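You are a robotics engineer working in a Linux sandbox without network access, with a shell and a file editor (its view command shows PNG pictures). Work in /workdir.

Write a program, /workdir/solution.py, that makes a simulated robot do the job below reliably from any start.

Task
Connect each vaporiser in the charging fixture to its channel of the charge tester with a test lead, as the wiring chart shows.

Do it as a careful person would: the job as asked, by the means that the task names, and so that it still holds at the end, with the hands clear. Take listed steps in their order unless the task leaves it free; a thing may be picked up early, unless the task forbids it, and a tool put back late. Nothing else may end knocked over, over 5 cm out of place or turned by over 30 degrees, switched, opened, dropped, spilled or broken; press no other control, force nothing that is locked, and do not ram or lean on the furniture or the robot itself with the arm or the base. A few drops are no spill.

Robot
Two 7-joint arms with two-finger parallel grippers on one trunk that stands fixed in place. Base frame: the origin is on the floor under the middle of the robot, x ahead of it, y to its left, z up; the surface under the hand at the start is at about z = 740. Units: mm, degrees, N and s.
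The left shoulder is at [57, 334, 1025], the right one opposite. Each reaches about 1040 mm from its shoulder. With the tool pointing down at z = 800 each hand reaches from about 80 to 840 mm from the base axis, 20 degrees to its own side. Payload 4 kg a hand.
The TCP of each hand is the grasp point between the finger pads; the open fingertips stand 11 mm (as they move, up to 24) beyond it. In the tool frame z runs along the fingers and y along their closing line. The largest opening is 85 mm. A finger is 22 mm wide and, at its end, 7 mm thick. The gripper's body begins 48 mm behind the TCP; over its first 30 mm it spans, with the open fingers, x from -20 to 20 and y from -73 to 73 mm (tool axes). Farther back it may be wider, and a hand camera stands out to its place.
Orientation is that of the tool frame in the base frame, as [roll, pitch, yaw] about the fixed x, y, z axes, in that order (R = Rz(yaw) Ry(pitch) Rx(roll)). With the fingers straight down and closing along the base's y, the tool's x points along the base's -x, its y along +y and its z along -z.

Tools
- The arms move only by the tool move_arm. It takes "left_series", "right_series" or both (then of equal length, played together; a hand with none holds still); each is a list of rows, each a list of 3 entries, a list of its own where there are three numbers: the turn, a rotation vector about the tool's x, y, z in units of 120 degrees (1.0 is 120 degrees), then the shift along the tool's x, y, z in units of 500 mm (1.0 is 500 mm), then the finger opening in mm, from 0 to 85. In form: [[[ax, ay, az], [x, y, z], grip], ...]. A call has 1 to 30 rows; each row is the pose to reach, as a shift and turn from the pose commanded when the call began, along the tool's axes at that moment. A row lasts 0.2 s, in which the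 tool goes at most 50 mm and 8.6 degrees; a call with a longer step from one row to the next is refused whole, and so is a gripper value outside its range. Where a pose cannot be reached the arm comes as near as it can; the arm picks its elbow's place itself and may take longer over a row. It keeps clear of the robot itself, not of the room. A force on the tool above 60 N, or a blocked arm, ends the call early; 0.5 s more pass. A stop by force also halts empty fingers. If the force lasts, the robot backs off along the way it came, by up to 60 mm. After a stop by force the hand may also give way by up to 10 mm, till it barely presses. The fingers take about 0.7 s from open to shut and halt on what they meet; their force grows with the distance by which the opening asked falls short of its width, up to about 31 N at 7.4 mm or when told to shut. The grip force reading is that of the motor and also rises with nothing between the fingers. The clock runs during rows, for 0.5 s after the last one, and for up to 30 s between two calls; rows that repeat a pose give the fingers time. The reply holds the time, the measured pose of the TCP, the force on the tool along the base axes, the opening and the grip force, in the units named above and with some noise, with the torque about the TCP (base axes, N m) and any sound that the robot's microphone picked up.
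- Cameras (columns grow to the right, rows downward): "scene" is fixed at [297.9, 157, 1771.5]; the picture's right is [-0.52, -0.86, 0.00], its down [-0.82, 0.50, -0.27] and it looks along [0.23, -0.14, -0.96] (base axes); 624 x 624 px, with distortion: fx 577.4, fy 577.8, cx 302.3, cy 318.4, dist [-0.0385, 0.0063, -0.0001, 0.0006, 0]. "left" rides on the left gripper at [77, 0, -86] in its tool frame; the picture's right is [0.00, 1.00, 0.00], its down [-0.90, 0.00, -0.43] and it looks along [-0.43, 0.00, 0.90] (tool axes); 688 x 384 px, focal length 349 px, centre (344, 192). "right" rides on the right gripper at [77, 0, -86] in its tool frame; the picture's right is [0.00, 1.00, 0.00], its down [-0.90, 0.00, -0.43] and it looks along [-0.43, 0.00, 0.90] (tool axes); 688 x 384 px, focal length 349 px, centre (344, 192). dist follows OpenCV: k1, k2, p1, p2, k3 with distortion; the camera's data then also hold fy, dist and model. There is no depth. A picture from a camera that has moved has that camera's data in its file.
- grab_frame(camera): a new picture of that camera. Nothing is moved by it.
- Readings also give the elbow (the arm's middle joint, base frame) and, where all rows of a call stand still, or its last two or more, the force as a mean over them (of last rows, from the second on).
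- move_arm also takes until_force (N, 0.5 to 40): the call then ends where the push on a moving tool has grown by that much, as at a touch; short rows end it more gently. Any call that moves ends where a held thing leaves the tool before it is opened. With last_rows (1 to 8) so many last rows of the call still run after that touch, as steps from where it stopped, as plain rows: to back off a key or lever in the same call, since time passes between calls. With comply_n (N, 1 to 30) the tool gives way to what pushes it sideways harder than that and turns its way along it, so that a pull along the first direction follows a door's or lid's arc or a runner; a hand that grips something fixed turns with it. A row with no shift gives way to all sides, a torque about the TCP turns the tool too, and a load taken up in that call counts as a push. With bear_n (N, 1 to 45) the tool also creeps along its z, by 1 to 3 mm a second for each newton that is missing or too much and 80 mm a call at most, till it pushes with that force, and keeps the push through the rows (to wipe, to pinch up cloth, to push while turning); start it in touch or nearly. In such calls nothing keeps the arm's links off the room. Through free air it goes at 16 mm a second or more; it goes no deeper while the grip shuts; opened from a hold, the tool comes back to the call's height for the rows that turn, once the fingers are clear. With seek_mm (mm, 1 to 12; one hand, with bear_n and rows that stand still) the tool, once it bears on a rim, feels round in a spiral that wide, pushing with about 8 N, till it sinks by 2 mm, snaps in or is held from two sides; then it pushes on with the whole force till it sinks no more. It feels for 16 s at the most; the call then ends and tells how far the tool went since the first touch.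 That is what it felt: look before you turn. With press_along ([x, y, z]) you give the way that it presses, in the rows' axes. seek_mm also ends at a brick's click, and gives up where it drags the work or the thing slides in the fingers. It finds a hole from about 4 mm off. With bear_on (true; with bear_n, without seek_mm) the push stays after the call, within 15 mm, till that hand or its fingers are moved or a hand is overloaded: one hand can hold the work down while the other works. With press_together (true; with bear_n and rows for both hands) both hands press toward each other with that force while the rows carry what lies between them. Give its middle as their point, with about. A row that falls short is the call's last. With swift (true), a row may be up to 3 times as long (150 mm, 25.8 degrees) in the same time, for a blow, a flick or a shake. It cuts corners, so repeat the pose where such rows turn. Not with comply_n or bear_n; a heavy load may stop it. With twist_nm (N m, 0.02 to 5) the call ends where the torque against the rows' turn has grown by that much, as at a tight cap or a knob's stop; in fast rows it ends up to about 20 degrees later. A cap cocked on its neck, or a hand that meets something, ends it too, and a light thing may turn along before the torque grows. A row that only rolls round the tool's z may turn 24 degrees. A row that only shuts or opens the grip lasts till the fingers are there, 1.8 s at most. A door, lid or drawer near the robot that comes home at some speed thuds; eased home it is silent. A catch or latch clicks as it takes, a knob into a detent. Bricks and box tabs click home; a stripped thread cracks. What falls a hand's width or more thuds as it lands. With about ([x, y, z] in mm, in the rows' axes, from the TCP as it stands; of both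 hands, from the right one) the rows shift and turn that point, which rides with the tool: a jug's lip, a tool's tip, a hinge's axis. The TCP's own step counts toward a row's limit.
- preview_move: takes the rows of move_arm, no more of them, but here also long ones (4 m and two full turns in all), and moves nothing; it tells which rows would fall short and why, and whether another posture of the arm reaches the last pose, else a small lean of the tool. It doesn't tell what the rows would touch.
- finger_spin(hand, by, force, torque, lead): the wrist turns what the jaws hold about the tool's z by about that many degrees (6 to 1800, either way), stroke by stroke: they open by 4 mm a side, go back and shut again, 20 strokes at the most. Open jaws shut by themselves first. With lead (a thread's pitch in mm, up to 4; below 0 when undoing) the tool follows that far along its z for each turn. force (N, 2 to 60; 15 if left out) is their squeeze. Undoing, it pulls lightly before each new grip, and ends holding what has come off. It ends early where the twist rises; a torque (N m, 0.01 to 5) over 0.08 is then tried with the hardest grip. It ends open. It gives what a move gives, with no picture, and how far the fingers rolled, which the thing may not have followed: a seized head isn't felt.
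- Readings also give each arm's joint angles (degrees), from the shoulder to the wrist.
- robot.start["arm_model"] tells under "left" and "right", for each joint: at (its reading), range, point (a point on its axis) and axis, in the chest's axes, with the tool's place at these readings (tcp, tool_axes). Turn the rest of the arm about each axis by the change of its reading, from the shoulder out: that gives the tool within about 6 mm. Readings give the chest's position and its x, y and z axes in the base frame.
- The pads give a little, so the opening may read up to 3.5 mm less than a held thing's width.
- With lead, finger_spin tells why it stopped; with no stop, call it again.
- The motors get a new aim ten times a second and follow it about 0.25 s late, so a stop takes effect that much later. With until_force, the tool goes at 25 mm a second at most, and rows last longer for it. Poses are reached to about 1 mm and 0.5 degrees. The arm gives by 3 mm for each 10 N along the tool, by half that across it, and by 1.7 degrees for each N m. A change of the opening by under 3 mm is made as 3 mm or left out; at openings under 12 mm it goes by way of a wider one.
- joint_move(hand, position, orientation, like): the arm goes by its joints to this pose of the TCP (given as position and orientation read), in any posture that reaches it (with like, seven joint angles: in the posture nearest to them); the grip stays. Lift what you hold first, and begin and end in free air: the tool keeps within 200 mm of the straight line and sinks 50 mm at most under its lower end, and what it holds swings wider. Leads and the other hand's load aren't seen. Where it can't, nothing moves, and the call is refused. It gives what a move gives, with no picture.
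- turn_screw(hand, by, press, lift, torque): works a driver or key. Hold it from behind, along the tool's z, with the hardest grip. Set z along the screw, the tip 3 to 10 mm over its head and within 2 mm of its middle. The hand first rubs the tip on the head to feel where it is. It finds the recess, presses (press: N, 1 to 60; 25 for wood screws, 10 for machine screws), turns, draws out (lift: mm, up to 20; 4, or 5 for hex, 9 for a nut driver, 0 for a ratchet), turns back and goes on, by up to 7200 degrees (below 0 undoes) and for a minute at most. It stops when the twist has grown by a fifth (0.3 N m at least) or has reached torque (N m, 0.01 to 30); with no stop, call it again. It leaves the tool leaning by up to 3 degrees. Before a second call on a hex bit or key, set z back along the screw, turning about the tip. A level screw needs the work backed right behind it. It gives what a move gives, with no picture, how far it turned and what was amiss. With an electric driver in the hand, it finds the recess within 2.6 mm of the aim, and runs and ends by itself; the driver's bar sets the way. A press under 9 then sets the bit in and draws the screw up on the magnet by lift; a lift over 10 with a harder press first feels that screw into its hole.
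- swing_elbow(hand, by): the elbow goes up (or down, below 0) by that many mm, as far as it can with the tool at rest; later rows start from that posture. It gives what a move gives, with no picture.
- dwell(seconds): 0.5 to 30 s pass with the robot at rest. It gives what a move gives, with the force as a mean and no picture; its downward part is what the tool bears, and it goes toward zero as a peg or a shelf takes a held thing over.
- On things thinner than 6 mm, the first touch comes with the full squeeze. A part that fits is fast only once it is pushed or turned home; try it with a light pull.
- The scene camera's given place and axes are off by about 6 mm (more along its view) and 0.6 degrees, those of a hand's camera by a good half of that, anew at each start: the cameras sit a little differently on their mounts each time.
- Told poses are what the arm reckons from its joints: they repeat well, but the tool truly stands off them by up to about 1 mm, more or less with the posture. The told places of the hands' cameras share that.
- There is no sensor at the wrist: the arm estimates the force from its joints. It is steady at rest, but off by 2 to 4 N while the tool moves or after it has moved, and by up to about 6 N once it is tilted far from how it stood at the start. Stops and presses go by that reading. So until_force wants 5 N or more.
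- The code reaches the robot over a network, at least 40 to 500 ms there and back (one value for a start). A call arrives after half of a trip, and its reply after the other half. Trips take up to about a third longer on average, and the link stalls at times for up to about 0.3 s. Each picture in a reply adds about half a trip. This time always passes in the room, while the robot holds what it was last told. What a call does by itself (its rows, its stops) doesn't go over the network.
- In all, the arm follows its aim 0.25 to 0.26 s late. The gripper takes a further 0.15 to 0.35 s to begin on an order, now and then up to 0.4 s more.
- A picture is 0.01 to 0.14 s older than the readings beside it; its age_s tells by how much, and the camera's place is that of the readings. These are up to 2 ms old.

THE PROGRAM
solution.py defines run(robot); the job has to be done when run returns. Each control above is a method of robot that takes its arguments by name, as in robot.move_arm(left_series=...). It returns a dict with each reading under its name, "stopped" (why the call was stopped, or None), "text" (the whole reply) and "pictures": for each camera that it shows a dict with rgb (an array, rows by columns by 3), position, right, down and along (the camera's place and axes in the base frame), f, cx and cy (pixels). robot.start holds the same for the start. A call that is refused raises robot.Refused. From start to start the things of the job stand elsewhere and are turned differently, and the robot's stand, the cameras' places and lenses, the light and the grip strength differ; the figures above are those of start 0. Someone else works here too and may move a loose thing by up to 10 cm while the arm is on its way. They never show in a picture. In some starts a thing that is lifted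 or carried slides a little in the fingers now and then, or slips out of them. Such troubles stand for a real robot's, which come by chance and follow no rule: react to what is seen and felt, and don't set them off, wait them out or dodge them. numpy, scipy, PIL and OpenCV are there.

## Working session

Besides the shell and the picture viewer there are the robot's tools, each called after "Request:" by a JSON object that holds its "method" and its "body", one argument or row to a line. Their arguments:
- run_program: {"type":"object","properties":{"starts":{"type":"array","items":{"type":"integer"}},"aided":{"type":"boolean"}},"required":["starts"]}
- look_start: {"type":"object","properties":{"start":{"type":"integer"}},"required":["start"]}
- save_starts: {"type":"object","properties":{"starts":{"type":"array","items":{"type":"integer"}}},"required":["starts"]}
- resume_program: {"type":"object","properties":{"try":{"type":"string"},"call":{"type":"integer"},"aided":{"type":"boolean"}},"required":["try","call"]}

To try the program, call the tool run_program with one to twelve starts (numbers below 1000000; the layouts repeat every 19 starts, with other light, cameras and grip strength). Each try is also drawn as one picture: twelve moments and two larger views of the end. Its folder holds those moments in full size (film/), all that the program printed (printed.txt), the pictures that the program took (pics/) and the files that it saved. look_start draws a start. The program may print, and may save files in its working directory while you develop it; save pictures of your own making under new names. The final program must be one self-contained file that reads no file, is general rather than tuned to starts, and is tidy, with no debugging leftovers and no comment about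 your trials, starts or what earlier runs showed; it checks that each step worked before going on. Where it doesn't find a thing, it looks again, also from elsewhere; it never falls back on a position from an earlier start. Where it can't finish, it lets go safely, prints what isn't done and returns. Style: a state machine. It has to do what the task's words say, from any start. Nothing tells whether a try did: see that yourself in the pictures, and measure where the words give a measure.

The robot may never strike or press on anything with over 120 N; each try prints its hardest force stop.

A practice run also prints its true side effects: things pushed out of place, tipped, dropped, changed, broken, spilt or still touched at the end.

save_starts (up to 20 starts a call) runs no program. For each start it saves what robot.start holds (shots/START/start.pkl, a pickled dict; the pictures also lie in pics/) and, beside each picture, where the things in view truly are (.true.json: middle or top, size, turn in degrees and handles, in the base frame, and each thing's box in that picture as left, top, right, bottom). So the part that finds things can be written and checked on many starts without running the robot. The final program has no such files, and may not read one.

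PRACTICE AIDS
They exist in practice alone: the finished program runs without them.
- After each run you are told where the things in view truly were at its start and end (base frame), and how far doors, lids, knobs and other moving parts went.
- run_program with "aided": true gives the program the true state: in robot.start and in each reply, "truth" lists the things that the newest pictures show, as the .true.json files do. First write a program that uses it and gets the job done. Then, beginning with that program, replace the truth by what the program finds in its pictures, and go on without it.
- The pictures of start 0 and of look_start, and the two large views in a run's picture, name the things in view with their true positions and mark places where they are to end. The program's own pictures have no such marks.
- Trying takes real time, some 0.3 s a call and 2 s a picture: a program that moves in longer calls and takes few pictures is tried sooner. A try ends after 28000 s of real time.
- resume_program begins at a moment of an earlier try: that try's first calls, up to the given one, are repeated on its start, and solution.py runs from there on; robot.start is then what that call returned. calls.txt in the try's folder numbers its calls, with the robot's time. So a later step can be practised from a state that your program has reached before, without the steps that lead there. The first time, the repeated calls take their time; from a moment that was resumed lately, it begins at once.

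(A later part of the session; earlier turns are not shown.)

```bash
cd /workdir; sed -n 1,420p src/f_job.py
```

```text
# ---------------------------------------------------------------- pairing plugs

UNTRACED = 60.0         # cost of pairing two plugs whose cable can't be followed
UNPAIRED = 70.0


@dataclass
class Lead:
    """The plugs taken to be on one cable, by kind; one of them may not have been found."""
    plugs: dict
    sure: bool = False


def pair_plugs(mat_map, plugs, count, strangers):
    """Sorts plugs into so many leads by following their cables. `strangers` lists pairs of places known not to be joined."""
    smalls, larges = ([plug for plug in plugs if plug.kind is kind][:count] for kind in KINDS)
    clear = [plug for plug in smalls + larges if plug.score > 0.7]
    costs = np.full((count, count), UNPAIRED)
    for i, small in enumerate(smalls):
        for j, (large, cost) in enumerate(zip(larges, mat_map.trace(small, larges))):
            tried = any(np.abs(pair - [small.place, large.place]).max() < 15.0 for pair in strangers)
            likely = cost < UNTRACED or (small in clear and large in clear)
            if likely and not tried and np.linalg.norm(small.place - large.place) < SPAN + 8.0:
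                costs[i, j] = min(cost, UNTRACED)
    best = optimize.linear_sum_assignment(costs)
    leads = []
    for i, j in zip(*best):
        if costs[i, j] < UNPAIRED:
            others = costs.copy()
            # With every plug in sight, none can be left without a mate.
            others[i, j] = 3.0 * UNPAIRED if len(clear) == 2 * count else UNPAIRED
            margin = others[optimize.linear_sum_assignment(others)].sum() - costs[best].sum()
            leads.append(Lead({SMALL: smalls[i], LARGE: larges[j]}, margin > 40.0))
    paired = [plug for lead in leads for plug in lead.plugs.values()]
    return leads + [Lead({plug.kind: plug}) for plug in clear if plug not in paired]


# ---------------------------------------------------------------- the job

CARRY_HEIGHT = 105.0    # over the mat; the fingers then clear the loops of connected leads
# Where a plug is aimed, up and to the left of its socket, in each round of pushes.
AIMS = ([(0, 0)], [(0, 0), (2, 0), (-2, 0)], [(0, 0), (0, 1.8), (0, -1.8), (3.5, 0), (-3.5, 0)])


@dataclass
class Hold:
    """A plug between the fingers: where its middle is in the tool frame, and the tool's lean that holds it level."""
    plug: Plug
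    inside: np.ndarray
    tilt: float
    roll: float

    def pose(self, place, heading):
        pose = Pose(place, wrist_yaw(self.plug.kind.hand, heading), self.tilt, self.roll)
        return pose.shifted(-pose.matrix @ self.inside)


def count_near(places, plug):
    return sum(np.linalg.norm(plug.place - place) < 15.0 for place in places)


class Job:
    """The state machine. Each state is a method that returns the next one."""

    def __init__(self, robot):
        self.rig = Rig(robot)
        self.rough = None           # rough middle of the vaporiser sockets
        self.rows = {}              # kind -> Row
        self.colours = self.figures = None
        self.links = []             # what the chart asks for: kind -> socket index
        self.seated = {kind: set() for kind in KINDS}
        self.room = self.lead = self.link = self.stroke = None
        self.plugs, self.grasps, self.holds = [], {}, {}
        self.ends = {}              # where the plugs of the lead in work were last let go
        self.strangers = []         # pairs of places whose plugs proved not to be on one cable
        self.misses = []            # places where a plug couldn't be taken
        self.raked = []             # places from which a plug was to be raked out
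        self.make_way = False       # whether the lead in work is only to be laid aside
        self.surveys = self.asides = self.gaugings = 0
        self.trouble = None

    def work(self):
        state = self.begin
        while state is not None:
            state = state()

    def fail(self, trouble):
        self.trouble = trouble
        return self.finish

    @property
    def level(self):
        return np.mean([row.mat for row in self.rows.values()]) if len(self.rows) == 2 else BENCH_HEIGHT

    @property
    def open_links(self):
        return [link for link in self.links if any(index not in self.seated[kind] for kind, index in link.items())]

    # ---- finding things

    def begin(self):
        for hand in HANDS:
            self.rig.rest(hand)
        return self.find_bench

    def find_bench(self):
        for x, y in ((300, 170), (300, 350), (330, -20), (420, 170), (420, 380), (260, 60)):
            self.rig.move({"left": camera_pose([x, y, 1110.0], 0.0, 46.0),
                           "right": camera_pose([300.0, min(y - 380.0, -190.0), 1110.0], 0.0, 46.0)}, hold=1)
            self.rough = find_fixture(self.rig.look("left"))
            if self.rough is not None:
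                self.rough[1] -= SMALL.pitch / 2.0
                return self.calibrate
        return self.fail("the charging fixture wasn't found")

    def survey_poses(self, shift=(0.0, 0.0)):
        """Pairs of poses from which the hand cameras look straight down on the mat, from its left to its right."""
        x, y = (self.rows[SMALL].middle if self.rows else self.rough)[:2] + shift
        return [{"left": camera_pose([x - 150.0, y + left, self.level + 210.0], 90.0, 0.0),
                 "right": camera_pose([x - 150.0, y + right, self.level + 210.0], -90.0, 0.0)}
                for left, right in ((160.0, -290.0), (30.0, -420.0), (-100.0, -550.0))]

    def calibrate(self):
        """Finds how each hand camera sits from where it sees its own fingers."""
        todo = list(HANDS)
        for poses in self.survey_poses()[1:] + self.survey_poses((-40.0, -40.0)):
            self.rig.move(poses)
            shots = {hand: [] for hand in todo}
            for opening in (30.0, 85.0):
                self.rig.grip(dict.fromkeys(todo, opening))
                for hand in todo:
                    shots[hand].append((self.rig.look(hand), opening))
            for hand in shots:
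                mount = fit_mount(shots[hand])
                if mount is not None:
                    self.rig.mount[hand] = mount
                    todo.remove(hand)
            if not todo:
                return self.find_sockets
        return self.fail("the hand cameras couldn't be calibrated")

    def find_sockets(self):
        near = {SMALL: self.rough, LARGE: self.rough - [0.0, 285.0, 0.0]}
        for back, aside in ((130.0, 0.0), (130.0, 0.0), (145.0, 20.0), (125.0, -25.0), (160.0, -50.0), (150.0, 60.0)):
            places = {kind: near[kind] + [-back, aside, 150.0] for kind in KINDS}
            self.rig.move({kind.hand: camera_pose(places[kind], 0.0, 45.0) for kind in KINDS}, hold=1)
            self.rig.settle()
            for kind in (kind for kind in KINDS if kind not in self.rows):
                view = self.rig.look(kind.hand)
                row = find_row(view, kind, near[kind])
                if row is None:
                    continue
                centred, near[kind] = np.linalg.norm(row.middle - near[kind]) < 20.0, row.middle
                if kind is SMALL:
                    marks = self.colours = vaporiser_colours(view, row)
                else:
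                    marks = self.figures = channel_figures(view, row)
                if centred and marks is not None:
                    self.rows[kind] = row
            if len(self.rows) == 2:
                return self.read_wiring
        return self.fail("the sockets weren't found")

    def read_wiring(self):
        x, y = self.rows[LARGE].middle[:2]
        for back, aside, lean in ((120, 105, 68), (120, 55, 72), (120, 165, 72), (150, 105, 62), (90, 0, 66), (150, 200, 76)):
            place = np.array([x - back, y + aside, self.level + 320.0])
            self.rig.move({"right": camera_pose(place, 0.0, lean), "left": Pose([430.0, place[1] + 330.0, 1030.0])}, hold=1)
            wiring = read_chart(self.rig.look("right"), self.figures)
            if wiring is not None:
                # From the inside out, so that the loops keep off the plugs that still lie on the mat.
                self.links = [{SMALL: index, LARGE: wiring[name]} for index, name in enumerate(self.colours)][::-1]
                self.rig.move({"right": Pose([430.0, y - 100.0, 1030.0])})
                return self.survey
        return self.fail("the wiring chart couldn't be read")

    def raise_hands(self, hands=HANDS):
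        """Lifts hands above everything on the bench."""
        rises = {hand: self.level + 150.0 - self.rig.pose(hand).place[2] for hand in hands}
        poses = {hand: self.rig.pose(hand).shifted(rise * UP) for hand, rise in rises.items() if rise > 15.0}
        if poses:
            self.rig.move(poses)

    def survey(self):
        """Maps the mat with the loose leads on it; each time from a slightly different place."""
        self.surveys += 1
        if self.surveys > 30:
            return self.fail("no lead could be taken and plugged in")
        self.raise_hands()
        self.rig.opening = dict.fromkeys(HANDS, 85.0)
        views = []
        for poses in self.survey_poses(((0.0, 0.0), (-12.0, -25.0), (12.0, -12.0))[len(self.misses) % 3]):
            if not self.rig.move(poses, hold=1) or any(map(self.rig.contorted, HANDS)):
                self.raise_hands()
                for hand in HANDS:
                    self.rig.rest(hand)
                self.rig.move(poses, hold=1)
            views += [self.rig.look(hand) for hand in HANDS]
        middle = np.round(self.rows[SMALL].middle[:2])
        self.room = Room(MatMap(views, middle - [345.0, 680.0], middle + [80.0, 210.0], self.level), self.rows, self.seated)
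        return self.make_room

    def make_room(self):
        """Looks for a plug that lies too near the fixture or the tester to be taken well."""
        self.plugs = self.room.map.plugs(self.room.floor)
        for plug in sorted(self.plugs, key=lambda plug: plug.place[0]):
            if plug.score > 0.7 and self.rows[SMALL].middle[0] - plug.place[0] < 60.0 and count_near(self.raked, plug) < 2:
                grasp = self.room.plan_grasp(plug)
                stroke = self.room.plan_rake(plug) if grasp is None or grasp.cost > 18.0 else None
                if stroke is not None:
                    self.stroke = (plug, *stroke)
                    return self.rake
        return self.choose

    def reach_in(self, paths):
        """Takes hands along their paths; a hand without one goes out of the way."""
        x, y, _ = next(iter(paths.values()))[-1].place
        aside = {hand: Pose([max(x - 120.0, 380.0), y + 330.0 * SIDE[hand], self.level + 200.0], 45.0 * SIDE[hand]) for hand in HANDS}
        return self.rig.move({**aside, **paths}, hold=1)

    def rake(self):
        """Draws a plug into the open with shut fingertips behind it."""
        rig, (plug, pose, pull) = self.rig, self.stroke
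        hand, over, back = plug.kind.hand, pose.shifted(12.0 * UP), -pose.matrix[:, 2]
        self.raked.append(plug.place)
        rig.opening[hand] = 0.0
        self.reach_in({hand: [over.shifted(40.0 * back + 80.0 * UP), over.shifted(40.0 * back)]})
        if rig.move({hand: over}, step=5.0, until_force=8.0):
            rig.trim({hand: over})
            rig.move({hand: pose.shifted(-1.0 * UP)}, step=4.0)
            rig.move({hand: pose.shifted(-(pull + 4.0) * unit(pose.yaw) - UP)}, step=5.0, until_force=15.0)
        rig.move({hand: rig.pose(hand).shifted(10.0 * back + 30.0 * UP)})
        return self.inspect

    def under_next_loop(self, plug):
        """Whether a plug lies where the next lead to be connected will drape its loop."""
        small, large = (self.rows[kind].socket(index) for kind, index in self.open_links[0].items())
        span = np.linalg.norm(small - large)
        reach = [40.0 + 0.42 * math.sqrt(CABLE_LENGTH ** 2 - span ** 2), 30.0 + span / 2.0]
        return np.linalg.norm((plug.place - (small + large) / 2.0)[:2] / reach, 3) < 1.0

    def rated_grasps(self, lead, to_tow):
        """The grasps that there are for the plugs of a lead, and their costs, which grow with each miss."""
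        grasps = {kind: self.room.plan_grasp(plug, to_tow) for kind, plug in lead.plugs.items()}
        return grasps, {kind: grasp.cost + 35.0 * count_near(self.misses, grasp.plug) for kind, grasp in grasps.items() if grasp}

    def best_way(self, lead):
        """The rank of a lead, lowest first and below 0 if it can't wait, and the grasps for it, or None.
        With a single grasp the lead is to be towed."""
        places = [plug.place for plug in lead.plugs.values()]
        gap = self.rows[SMALL].middle[0] - max(place[0] for place in places) if len(places) == 2 else 30.0
        hemmed_in, (grasps, costs) = gap < 50.0, self.rated_grasps(lead, False)
        if len(costs) == 2 and places[0][1] - places[1][1] > HANDS_APART and max(costs.values()) < (45.0 if hemmed_in else 100.0):
            return gap + sum(costs.values()) - 400.0 * any(map(self.under_next_loop, lead.plugs.values())), grasps
        grasps, costs = self.rated_grasps(lead, True)
        if not costs:
            return None
        easier = min(costs, key=costs.get)
        return gap + costs[easier] + (-150.0 if hemmed_in else 100.0), {easier: grasps[easier]}

    def choose(self):
        """Picks the lead to deal with next: those near the sockets first, before loops come to lie over them."""
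        ways = [(self.best_way(lead), lead) for lead in pair_plugs(self.room.map, self.plugs, len(self.open_links), self.strangers)]
        ways = sorted(((*way, lead) for way, lead in ways if way is not None), key=lambda way: way[0])
        if not ways:
            self.misses.append(np.zeros(3))
            return self.survey
        _, self.grasps, self.lead = ways[0]
        self.link, self.gaugings = self.open_links[0], 0
        self.make_way = len(ways) > 1 and ways[1][0] < 0.0 and self.asides < 2 and not self.seated[SMALL]
        return self.pick

    # ---- taking a lead

    def pick(self):
        """Looks at the chosen plugs again from close above, and takes them."""
        rig = self.rig
        rig.opening.update({kind.hand: 50.0 for kind in self.grasps})
        above = {kind.hand: grasp.pose.shifted(70.0 * UP) for kind, grasp in self.grasps.items()}
        if not self.reach_in({hand: [pose.shifted(50.0 * UP), pose] for hand, pose in above.items()}):
            return self.missed(self.grasps)
        for kind, grasp in self.grasps.items():
            plug, place = grasp.plug, np.round(grasp.plug.place[:2])
            close_up = MatMap([rig.look(kind.hand)], place - 55.0, place + 55.0, self.level)
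            plug = fit_plug(close_up.views[0], close_up.whites[0], kind, plug.place, plug.heading + np.array([-8, 0, 8]), 4.0)
            grasp = self.room.plan_grasp(plug, len(self.grasps) == 1, close_up) if plug.score > 0.6 else None
            if grasp is None:
                return self.missed([kind])
            self.grasps[kind] = grasp
        blocked = self.take(self.grasps)
        if blocked:
            return self.missed(blocked)
        return self.lift if len(self.holds) == 2 else self.tow

    def take(self, grasps):
        """Lowers the fingers around plugs and shuts them. Returns the kinds for which that failed."""
        rig, poses = self.rig, {kind.hand: grasp.pose for kind, grasp in grasps.items()}
        rig.grip({kind.hand: grasp.opening for kind, grasp in grasps.items()})
        start = {hand: pose.shifted(45.0 * UP) for hand, pose in poses.items()}
        rig.move(start)
        rig.trim(start)
        rig.move({hand: pose.shifted(2.5 * UP) for hand, pose in poses.items()}, step=5.0, until_force=7.0)
        if any(rig.pose(hand).place[2] > pose.place[2] + 4.5 for hand, pose in poses.items()):
            return list(grasps)
        rig.move(poses)
        rig.trim({hand: pose for hand, pose in poses.items() if not pose.roll})
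        return self.shut(grasps)

    def shut(self, grasps):
        """Shuts the fingers on plugs, or opens them again if any of these isn't gripped. Returns those kinds."""
        rig = self.rig
        rig.grip({kind.hand: 0.0 for kind in grasps})
        failed = [kind for kind in grasps if not self.gripping(kind)]
        if failed:
            rig.grip({kind.hand: grasp.opening for kind, grasp in grasps.items()})
            return failed
        for kind, grasp in grasps.items():
            inside = rig.pose(kind.hand).to_tool(grasp.plug.place) * [1.0, 0.0, 1.0]
            # A plug turns only a little with pads that lean sideways.
            self.holds[kind] = Hold(grasp.plug, inside, grasp.pose.tilt, 0.7 * grasp.pose.roll)
        return []

    def gripping(self, kind):
        """Whether a hand has its plug, and nothing more, between its fingers."""
        return abs(self.rig.width(kind.hand) - kind.width) < 1.2

    def end_of(self, kind):
        """Where that end of the lead in work is."""
        return self.rig.pose(kind.hand).to_base(self.holds[kind].inside) if kind in self.holds else self.ends[kind]

    def missed(self, kinds):
        self.misses += [self.grasps[kind].plug.place for kind in kinds]
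        self.raise_hands([kind.hand for kind in self.grasps])
        return self.clear_up

    def lift(self):
        """Raises the lead, slack, so that it doesn't bring connected loops up to the fingers.
        One that only has to make way stays low, as a cable keeps the bend that it hangs in."""
        rig, across = self.rig, self.holds[LARGE].plug.place - self.holds[SMALL].plug.place
        span = np.linalg.norm(across)
        inward = across / span * np.clip((span - 330.0) / 2.0, 0.0, 45.0)
        rig.move({hand: rig.pose(hand).shifted(25.0 * UP) for hand in HANDS}, step=25.0)
        if self.make_way:
            self.asides += 1
            return self.clear_up
        rig.move({hand: rig.pose(hand).shifted(SIDE[hand] * inward + (CARRY_HEIGHT - 29.0) * UP) for hand in HANDS}, step=25.0)
        if not all(map(self.gripping, KINDS)):
            return self.clear_up
        return self.carry if self.lead.sure else self.tug

    def tug(self):
        """Draws the hands gently apart, which shows whether they hold one and the same lead."""
        rig, (small, large) = self.rig, (self.holds[kind].plug.place for kind in KINDS)
        middle = (small + large) / 2.0
        middle[[0, 2]] = np.clip(middle[0], 340.0, self.rows[SMALL].middle[0] - 85.0), self.level + CARRY_HEIGHT

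        def stretched(span):
            return {kind.hand: hold.pose(middle + [0.0, SIDE[kind.hand] * span / 2.0, 0.0], 90.0 * SIDE[kind.hand])
                    for kind, hold in self.holds.items()}

        rig.move(stretched(SPAN - 18.0), step=25.0)
        apart = rig.move(stretched(SPAN + 18.0), step=2.0, until_force=6.0)
        rig.move(stretched(SPAN - 70.0))
        if not all(map(self.gripping, KINDS)):
            return self.clear_up
        if apart:
            self.strangers.append(np.array([self.set_down(SMALL, small, large), self.set_down(LARGE, large, small)]))
        return self.clear_up if apart else self.carry

    def tow(self):
        """Draws a lead by the plug in hand until its other plug lies in the open."""
        rig, (kind, hold) = self.rig, next(iter(self.holds.items()))
        held, other = hold.plug, OTHER[kind]
        stuck = self.lead.plugs.get(other)
        if stuck is None:
            place = [self.rows[other].middle[0] - 15.0, held.place[1] + SIDE[other.hand] * (SPAN - 20.0), held.place[2]]
            stuck = Plug(other, np.array(place), 90.0 * SIDE[other.hand])
        end, freed = self.room.plan_tow(held, stuck)
        self.ends[other] = stuck.place
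        if end is None:
            self.misses.append(held.place)
            return self.clear_up
        way = (end - stuck.place) * [1.0, 1.0, 0.0]
        inward = (stuck.place - held.place) / np.linalg.norm(stuck.place - held.place)
        slack = stuck.place + (TOW_SPAN - 15.0) * way / np.linalg.norm(way) + TOW_HEIGHT * UP
        raised = rig.pose(kind.hand).shifted(25.0 * UP)
        rig.move({kind.hand: [raised, raised.shifted(40.0 * inward + [-30.0, 0.0, 85.0]), hold.pose(slack, heading_of(way))]}, step=25.0)
        rig.move({kind.hand: hold.pose(end, heading_of(way))}, step=5.0, until_force=10.0)
        if self.gripping(kind):
            self.set_down(kind, held.place, freed)
        return self.clear_up

    # ---- plugging it in

    def before_socket(self, kind, gap, up=0.0, left=0.0):
        """The pose that holds a plug's nose so far before its socket."""
        row = self.rows[kind]
        place = self.seat(kind, self.link[kind]).point(-kind.nose - gap, left) + up * UP
        return self.holds[kind].pose(place, row.heading)

    def seat(self, kind, index):
        """A plug as it sits in a socket."""
        row = self.rows[kind]
        place = row.socket(index) - kind.length / 2.0 * unit(row.heading)
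        return Plug(kind, np.r_[place[:2], self.level + SOCKET_HEIGHT], row.heading)

    def waiting_pose(self, kind):
        return self.before_socket(kind, 50.0, CARRY_HEIGHT - SOCKET_HEIGHT)

    def carry(self):
        poses = {kind.hand: self.waiting_pose(kind) for kind in KINDS}
        poses["right"].place[1] = min(poses["right"].place[1], poses["left"].place[1] - 200.0)
        arrived = self.rig.move(poses, step=25.0)
        return self.insert if arrived and all(map(self.gripping, KINDS)) else self.clear_up

    @property
    def in_turn(self):
        """The kind of plug to be plugged in next."""
```

```bash
cd /workdir; sed -n 420,580p src/f_job.py; cat src/e_room.py
```

```text
        """The kind of plug to be plugged in next."""
        return SMALL if SMALL in self.holds else LARGE

    def push_home(self, kind, up, left):
        """One straight push at a socket. True if the plug snapped in."""
        rig, hand, force = self.rig, kind.hand, 38.0 if self.gaugings > 1 else 28.0
        start = self.before_socket(kind, 5.0, up, left)
        rig.move({hand: start})
        rig.trim({hand: start})
        rig.move({hand: start.shifted((16.0 + force / 1.8) * unit(self.rows[kind].heading))}, step=2.0, until_force=force)
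        return rig.heard("snap")

    def insert(self):
        rig, kind = self.rig, self.in_turn
        rig.move({kind.hand: self.before_socket(kind, 12.0, 25.0)}, step=25.0)
        for up, left in AIMS[self.gaugings]:
            if not self.gripping(kind):
                break
            if self.push_home(kind, up, left):
                return self.release
            rig.move({kind.hand: rig.pose(kind.hand).shifted(-10.0 * unit(self.rows[kind].heading))})
        rig.move({kind.hand: [self.before_socket(kind, 12.0, 25.0), self.waiting_pose(kind)]})
        if not all(map(self.gripping, self.holds)):
            return self.clear_up
        return (self.gauge, self.regrip, self.clear_up)[self.gaugings]

    def gauge(self):
        """A plug that won't go in may have shifted in the fingers: looks how it sits, against the mat."""
        rig, kind, views = self.rig, self.in_turn, []
        over = self.rows[kind].socket(self.link[kind]) + (CARRY_HEIGHT - 20.0) * UP
        for back, outward in ((135.0, 0.0), (150.0, 10.0), (132.0, 25.0)):
            rig.move({kind.hand: Pose(over + [-back, outward * SIDE[kind.hand], 0.0], 0.0, -10.0)}, hold=1)
            views.append(rig.look(kind.hand))
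        hold = self.holds[kind]
        hold.inside, hold.tilt = fit_held_plug(views, kind, hold.inside, hold.tilt)
        self.gaugings += 1
        rig.move({kind.hand: self.waiting_pose(kind)})
        return self.insert

    def regrip(self):
        """Lets a plug settle flat on the mat between loosened fingers, and grips it anew."""
        rig, kind = self.rig, self.in_turn
        spot = self.lay_down(kind, self.roomy_place(kind), self.end_of(OTHER[kind]), kind.width + 2.0)
        pose = Pose(spot.point(-kind.setback) + (fingertip(kind.width) - kind.height / 2.0 + 0.7) * UP,
                    wrist_yaw(kind.hand, spot.heading))
        rig.move({kind.hand: pose})
        failed = self.shut({kind: Grasp(spot, pose, kind.width + 8.0, 0.0)})
        rig.move({kind.hand: pose.shifted(CARRY_HEIGHT * UP)}, step=25.0)
        return self.clear_up if failed else self.gauge

    def let_go_of(self, kind):
        """Opens the fingers just enough to leave a seated plug, and lifts them away."""
        self.rig.grip({kind.hand: kind.width + 9.0})
        del self.holds[kind]
        pose = self.rig.pose(kind.hand).shifted([-5.0, 0.0, 45.0])
        self.rig.move({kind.hand: [pose, pose.shifted([-40.0, 70.0 * SIDE[kind.hand], 70.0])]})

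    def release(self):
        kind = self.in_turn
        self.seated[kind].add(self.link[kind])
        self.ends[kind], self.gaugings = self.seat(kind, self.link[kind]).point(-30.0), 0
        self.let_go_of(kind)
        return self.insert if self.holds else self.clear_up

    # ---- when something has gone amiss

    def roomy_place(self, kind):
        return self.rows[kind].middle + [-130.0, 45.0 if kind is SMALL else -95.0, 0.0]

    def lay_down(self, kind, wanted, anchor, opening):
        """Lowers a held plug onto a free spot of the mat and loosens the fingers. Returns it as it lies there."""
        rig, hold = self.rig, self.holds.pop(kind)
        spot = self.room.free_spot(hold.plug, wanted, anchor)
        pose, now = hold.pose(spot.place, spot.heading), rig.pose(kind.hand)
        over = pose.shifted(max(now.place[2] - pose.place[2], 25.0) * UP)
        rig.move({kind.hand: [over, pose.shifted(20.0 * UP)]}, step=25.0)
        rig.move({kind.hand: pose}, step=4.0, until_force=7.0)
        rig.grip({kind.hand: opening})
        self.ends[kind] = spot.place
        return spot

    def set_down(self, kind, wanted, anchor):
        """Leaves a held plug on the mat, and returns that place."""
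        spot = self.lay_down(kind, wanted, anchor, kind.width + 8.0)
        self.rig.move({kind.hand: self.rig.pose(kind.hand).shifted(CARRY_HEIGHT * UP)})
        return spot.place

    def clear_up(self):
        """Leaves the hands empty and every lead either connected or loose."""
        for kind in [kind for kind in self.holds if not self.gripping(kind)]:
            self.ends[kind] = self.end_of(kind)
            del self.holds[kind]
            self.rig.grip({kind.hand: 30.0})
            self.raise_hands([kind.hand])
        for kind in list(self.holds):
            self.set_down(kind, self.roomy_place(kind), self.end_of(OTHER[kind]))
        for self.link in self.open_links:
            if any(index in self.seated[kind] for kind, index in self.link.items()):
                return self.unplug
        return self.inspect

    def take_seated(self, kind, index):
        """Shuts the fingers on a plug in its socket. False if none is there."""
        self.raise_hands()
        plug = self.seat(kind, index)
        pose = Pose(plug.point(-kind.setback) + (fingertip(kind.width) - 3.5) * UP, plug.heading)
        self.reach_in({kind.hand: [pose.shifted([-10.0, 0.0, 100.0])]})
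        return not self.take({kind: Grasp(plug, pose, kind.width + 9.0, 0.0)})

    def unplug(self):
        """Frees the one seated end of a lead, so that the lead can be taken as a whole again."""
        kind = SMALL if self.link[SMALL] in self.seated[SMALL] else LARGE
        self.seated[kind].discard(self.link[kind])
        if not self.take_seated(kind, self.link[kind]):
            self.raise_hands()
            return self.clear_up
        self.rig.move({kind.hand: self.before_socket(kind, 25.0)}, step=4.0)
        self.rig.move({kind.hand: self.waiting_pose(kind)}, step=25.0)
        self.ends[OTHER[kind]] = self.seat(OTHER[kind], self.link[OTHER[kind]]).point(-100.0)
        return self.clear_up

    # ---- the end

    def inspect(self):
        """Looks down on the plugs in their sockets. One that doesn't look home is felt for and pushed."""
        rig = self.rig
        self.raise_hands()
        rig.opening = dict.fromkeys(HANDS, 85.0)
        doubtful = [(kind, index) for kind in KINDS for index in self.seated[kind]]
        for back, aside in ((28.0, 0.0), (45.0, 15.0)):
            if doubtful:
                rig.move({kind.hand: camera_pose(row.middle + [-back, aside * SIDE[kind.hand], 240.0], 90.0 * SIDE[kind.hand], 0.0)
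                          for kind, row in self.rows.items()}, hold=1)
                views = {kind: rig.look(kind.hand) for kind in KINDS}
                doubtful = [(kind, index) for kind, index in doubtful if not looks_seated(views[kind], self.seat(kind, index))]
        for kind, index in doubtful:
            if not self.take_seated(kind, index):
                self.seated[kind].discard(index)
                return self.clear_up
            rig.move({kind.hand: rig.pose(kind.hand).shifted(24.0 * unit(self.rows[kind].heading))}, step=2.0, until_force=28.0)
            self.let_go_of(kind)
        return self.survey if self.open_links else self.finish

    def finish(self):
        """Takes the hands away and tells what is left undone."""
        self.raise_hands()
        self.rig.move({hand: Pose([400.0, 240.0 * SIDE[hand], self.level + 280.0], 30.0 * SIDE[hand]) for hand in HANDS})
        if self.trouble:
            names = [self.colours[link[SMALL]] for link in self.open_links] if self.links else ["all"]
            print(f"Not done: {self.trouble}. Vaporisers not connected: {', '.join(names)}.")
        return None


# ---------------------------------------------------------------- room for the gripper

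TALL = 115.0            # assumed height of anything else that stands on the mat
FINGER = 7.0            # thickness of a fingertip
HANDS_APART = 230.0     # least distance of two plugs that the hands can take together
TOW_HEIGHT = 150.0      # a lead is towed by one plug held this high, with the other
TOW_SPAN = 410.0        # trailing this far behind
SHOULDER = np.array([57.0, 334.0, 1025.0])
WRIST = np.array([0.0, 0.0, -309.5])


def within_reach(hand, pose):
    """Whether the wrist is neither too near its shoulder nor too far from it."""
    return 262.0 < np.linalg.norm(pose.to_base(WRIST) - SHOULDER * [1.0, SIDE[hand], 1.0]) < 720.0


def gripper_hull(opening):
    """Points on the outside of the fingers, their links and the camera, in the tool frame."""
    half, rise = opening / 2.0, np.arange(0.0, 112.0, 3.0)
    levels = [0.0, 10.0, 37.0, 45.0, 51.0, 87.0, 111.0]
    across = np.interp(rise, levels, half + np.array([7.0, 14.0, 17.0, 31.0, 31.0, 61.0 - half / 2.0, 61.0 - half / 2.0]))
    along = np.interp(rise, levels, [11.0, 11.0, 11.0, 20.0, 20.0, 20.0, 45.0])
    shares = [(a, b) for a in (-1.0, 0.0, 1.0) for b in (-1.0, -0.5, 0.0, 0.5, 1.0)]
    rings = [np.c_[a * along, b * across, fingertip(opening) - rise] for a, b in shares]
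    camera = [CAMERA_PLACE + [25.0 * a, 25.0 * b, 24.0] for a, b in shares]
    return np.concatenate(rings + [camera])


def fingertip_sweep(opening, width):
    """Points that the ends of the fingers pass over as they shut on a thing of this width."""
    lefts = np.arange(width / 2.0 + 1.0, opening / 2.0 + FINGER + 0.1, 1.0)
    return np.array([(x, side * y, fingertip(opening)) for x in (-7.0, -3.5, 0.0, 3.5, 7.0) for y in lefts for side in (-1, 1)])


@dataclass
class Grasp:
    plug: Plug
    pose: Pose
    opening: float
    cost: float


class Room:
    """How high the fixture, the tester, seated plugs and other things stand over each cell of a map."""

    def __init__(self, mat_map, rows, seated):
        self.map, self.level = mat_map, mat_map.level
        heights, behind = np.zeros(mat_map.bare.shape), np.zeros(mat_map.bare.shape, bool)
        for kind, row in rows.items():
            ahead, left = ((mat_map.points - row.middle) @ unit(row.heading + turn) for turn in (0.0, 90.0))
            heights[(ahead > 0.0) & (np.abs(left) < kind.housing[0])] = kind.housing[1]
            behind |= (ahead > 0.0) & (np.abs(left) < kind.housing[0] + 25.0)
            for index in seated[kind]:
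                beside = np.abs(left - (2 - index) * kind.pitch) < kind.width / 2.0
                heights[beside & (ahead <= 0.0) & (ahead > -45.0)] = SOCKET_HEIGHT + kind.height / 2.0
        extent = mat_map.extent()
        others = wider_than(mat_map.seen & ~mat_map.bare & ~behind, 27)
        self.floor = ndimage.minimum_filter(extent & ~others, 9) & ~behind
        heights[others & ndimage.minimum_filter(extent, 21)] = TALL
        self.heights = ndimage.maximum_filter(heights, 3)
        self.berth = ndimage.maximum_filter(heights, 7)

    def plan_grasp(self, plug, to_tow=False, close_up=None):
        """The best way to take a plug by its sides, or None. Leaning the tool keeps it off the fixture
        and the wrist off the shoulder; the fingertips stay above any lead that lies beside the plug.
        A plug that isn't to be plugged in may be taken nearer to its nose."""
        kind, mat_map, best = plug.kind, close_up or self.map, None
        clutter = mat_map.clutter(plug)
        tips = [(x, y * (kind.width / 2.0 + FINGER), fingertip(kind.width)) for x in (-9.0, 9.0) for y in (-1.0, 1.0)]
        holds = [(0, 0.0), (10, 0.0), (20, 0.0)] + [(0, 8.0), (-7, 8.0)] * to_tow
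        for roll, (tilt, forward), play in itertools.product((0, 4, -4, 8, -8, 11, -11, 13, -13), holds, (5.0, 3.0, 2.0)):
            opening, spot = kind.width + 2.0 * play, plug.point(forward - kind.setback)
            pose = Pose(spot, wrist_yaw(kind.hand, plug.heading), tilt, roll)
            pose = pose.shifted(spot - pose.to_base([0.0, 0.0, fingertip(opening)]))
            hull = pose.to_base(gripper_hull(opening))
            # Leaning fingers need all the depth they can get, so the lower one rests on the mat.
            sink = min(pose.to_base(tips)[:, 2].min() - self.level + (0.8 if roll else -0.7),
                       mat_map.headroom(clutter, pose.to_base(fingertip_sweep(opening, kind.width))) - 0.6,
                       self.map.headroom(self.heights, hull))
            pose = pose.shifted(-sink * UP)
            pads = pose.to_base([[0.0, side * kind.width / 2.0, fingertip(kind.width)] for side in (-1, 1)])
            bite = self.level + kind.height - pads[:, 2].max()
            tight = self.map.headroom(self.berth, hull) < sink + 1.0
            cost = (3.0 * max(kind.height - 0.7 - bite, 0.0) + 0.16 * roll ** 2 + 0.4 * abs(tilt) + 2.0 * (5.0 - play)
                    + 0.5 * forward + 12.0 * tight)
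            if bite > 3.0 and within_reach(kind.hand, pose) and (best is None or cost < best.cost):
                best = Grasp(plug, pose, opening, cost)
        return best

    def crowding(self, plug):
        """For each cell, how badly the plug would be hemmed in if it lay there instead."""
        def shortfall(free, wanted):
            return np.maximum(wanted - cv2.distanceTransform(free.astype(np.uint8), cv2.DIST_L2, 5), 0.0)

        points, shoulder = self.map.points[..., :2], SHOULDER[:2] * [1.0, SIDE[plug.kind.hand]]
        return (shortfall(self.map.clutter(plug) == 0.0, 26.0) + shortfall(self.floor & self.map.seen, 30.0)
                + shortfall(self.heights < SMALL.housing[1], 75.0)
                + np.maximum(275.0 - np.linalg.norm(points - shoulder, axis=2), 0.0))

    def free_spot(self, plug, wanted, anchor):
        """Where to lay a plug: near a wanted place, with room for the fingers, and not too far from
        the other end of its lead, which is at the anchor."""
        points = self.map.points[..., :2]
        span = np.linalg.norm(points - anchor[:2], axis=2)
        cost = (np.linalg.norm(points - wanted[:2], axis=2) + 12.0 * self.crowding(plug)
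                + 30.0 * np.maximum(span - (SPAN - 35.0), 0.0) + 30.0 * np.maximum(HANDS_APART + 30.0 - span, 0.0))
        place = np.r_[points[np.unravel_index(cost.argmin(), cost.shape)], self.level + plug.kind.height / 2.0]
        return Plug(plug.kind, place, heading_of(place - anchor))

    def plan_rake(self, plug):
        """The pose in which shut fingertips stand on the mat just beyond a plug or its cable, and how far
        to draw them back from there; None if they don't fit in."""
        kind, facing = plug.kind, float(np.clip(wrap(2.0 * plug.heading + 180.0) / 2.0, -20.0, 20.0))
        spots = [plug.point(-kind.length / 2.0 - RELIEF - 6.0), plug.place + (kind.width / 2.0 - 1.0) * unit(facing)]
        for spot, beyond, tilt in itertools.product(spots, (4.5, 2.5), (25.0, 35.0, 15.0)):
            pose = Pose(np.r_[spot[:2], self.level] + beyond * unit(facing), facing, tilt)
            pose = pose.shifted(-pose.matrix @ [11.0, 0.0, fingertip(0.0)])
            if self.map.headroom(self.heights, pose.to_base(gripper_hull(0.0))) > 0.0 and within_reach(kind.hand, pose):
                pulls = np.arange(20.0, 81.0, 5.0)
                costs = self.crowding(plug)[self.map.cell(plug.place - np.multiply.outer(pulls, unit(facing)))] + 0.1 * pulls
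                return pose, pulls[costs.argmin()]
        return None

    def plan_tow(self, held, stuck):
        """Where to carry a held plug so that the lead's other plug is drawn to a free place, and that place."""
        crowding, hand, best = self.crowding(stuck), held.kind.hand, (np.inf, None, None)
        for turn, pull in itertools.product(range(-45, 46, 5), range(40, 161, 15)):
            way = unit(90.0 * SIDE[hand] + turn)
            freed, end = stuck.place + pull * way, stuck.place + (pull + TOW_SPAN) * way + TOW_HEIGHT * UP
            cost = 12.0 * crowding[self.map.cell(freed)] + pull + abs(turn)
            over_mat = self.floor[self.map.cell(end)]
            if over_mat and within_reach(hand, Pose(end + 20.0 * UP, heading_of(way))) and cost < best[0]:
                best = (cost, end, freed)
        return best[1:]
```

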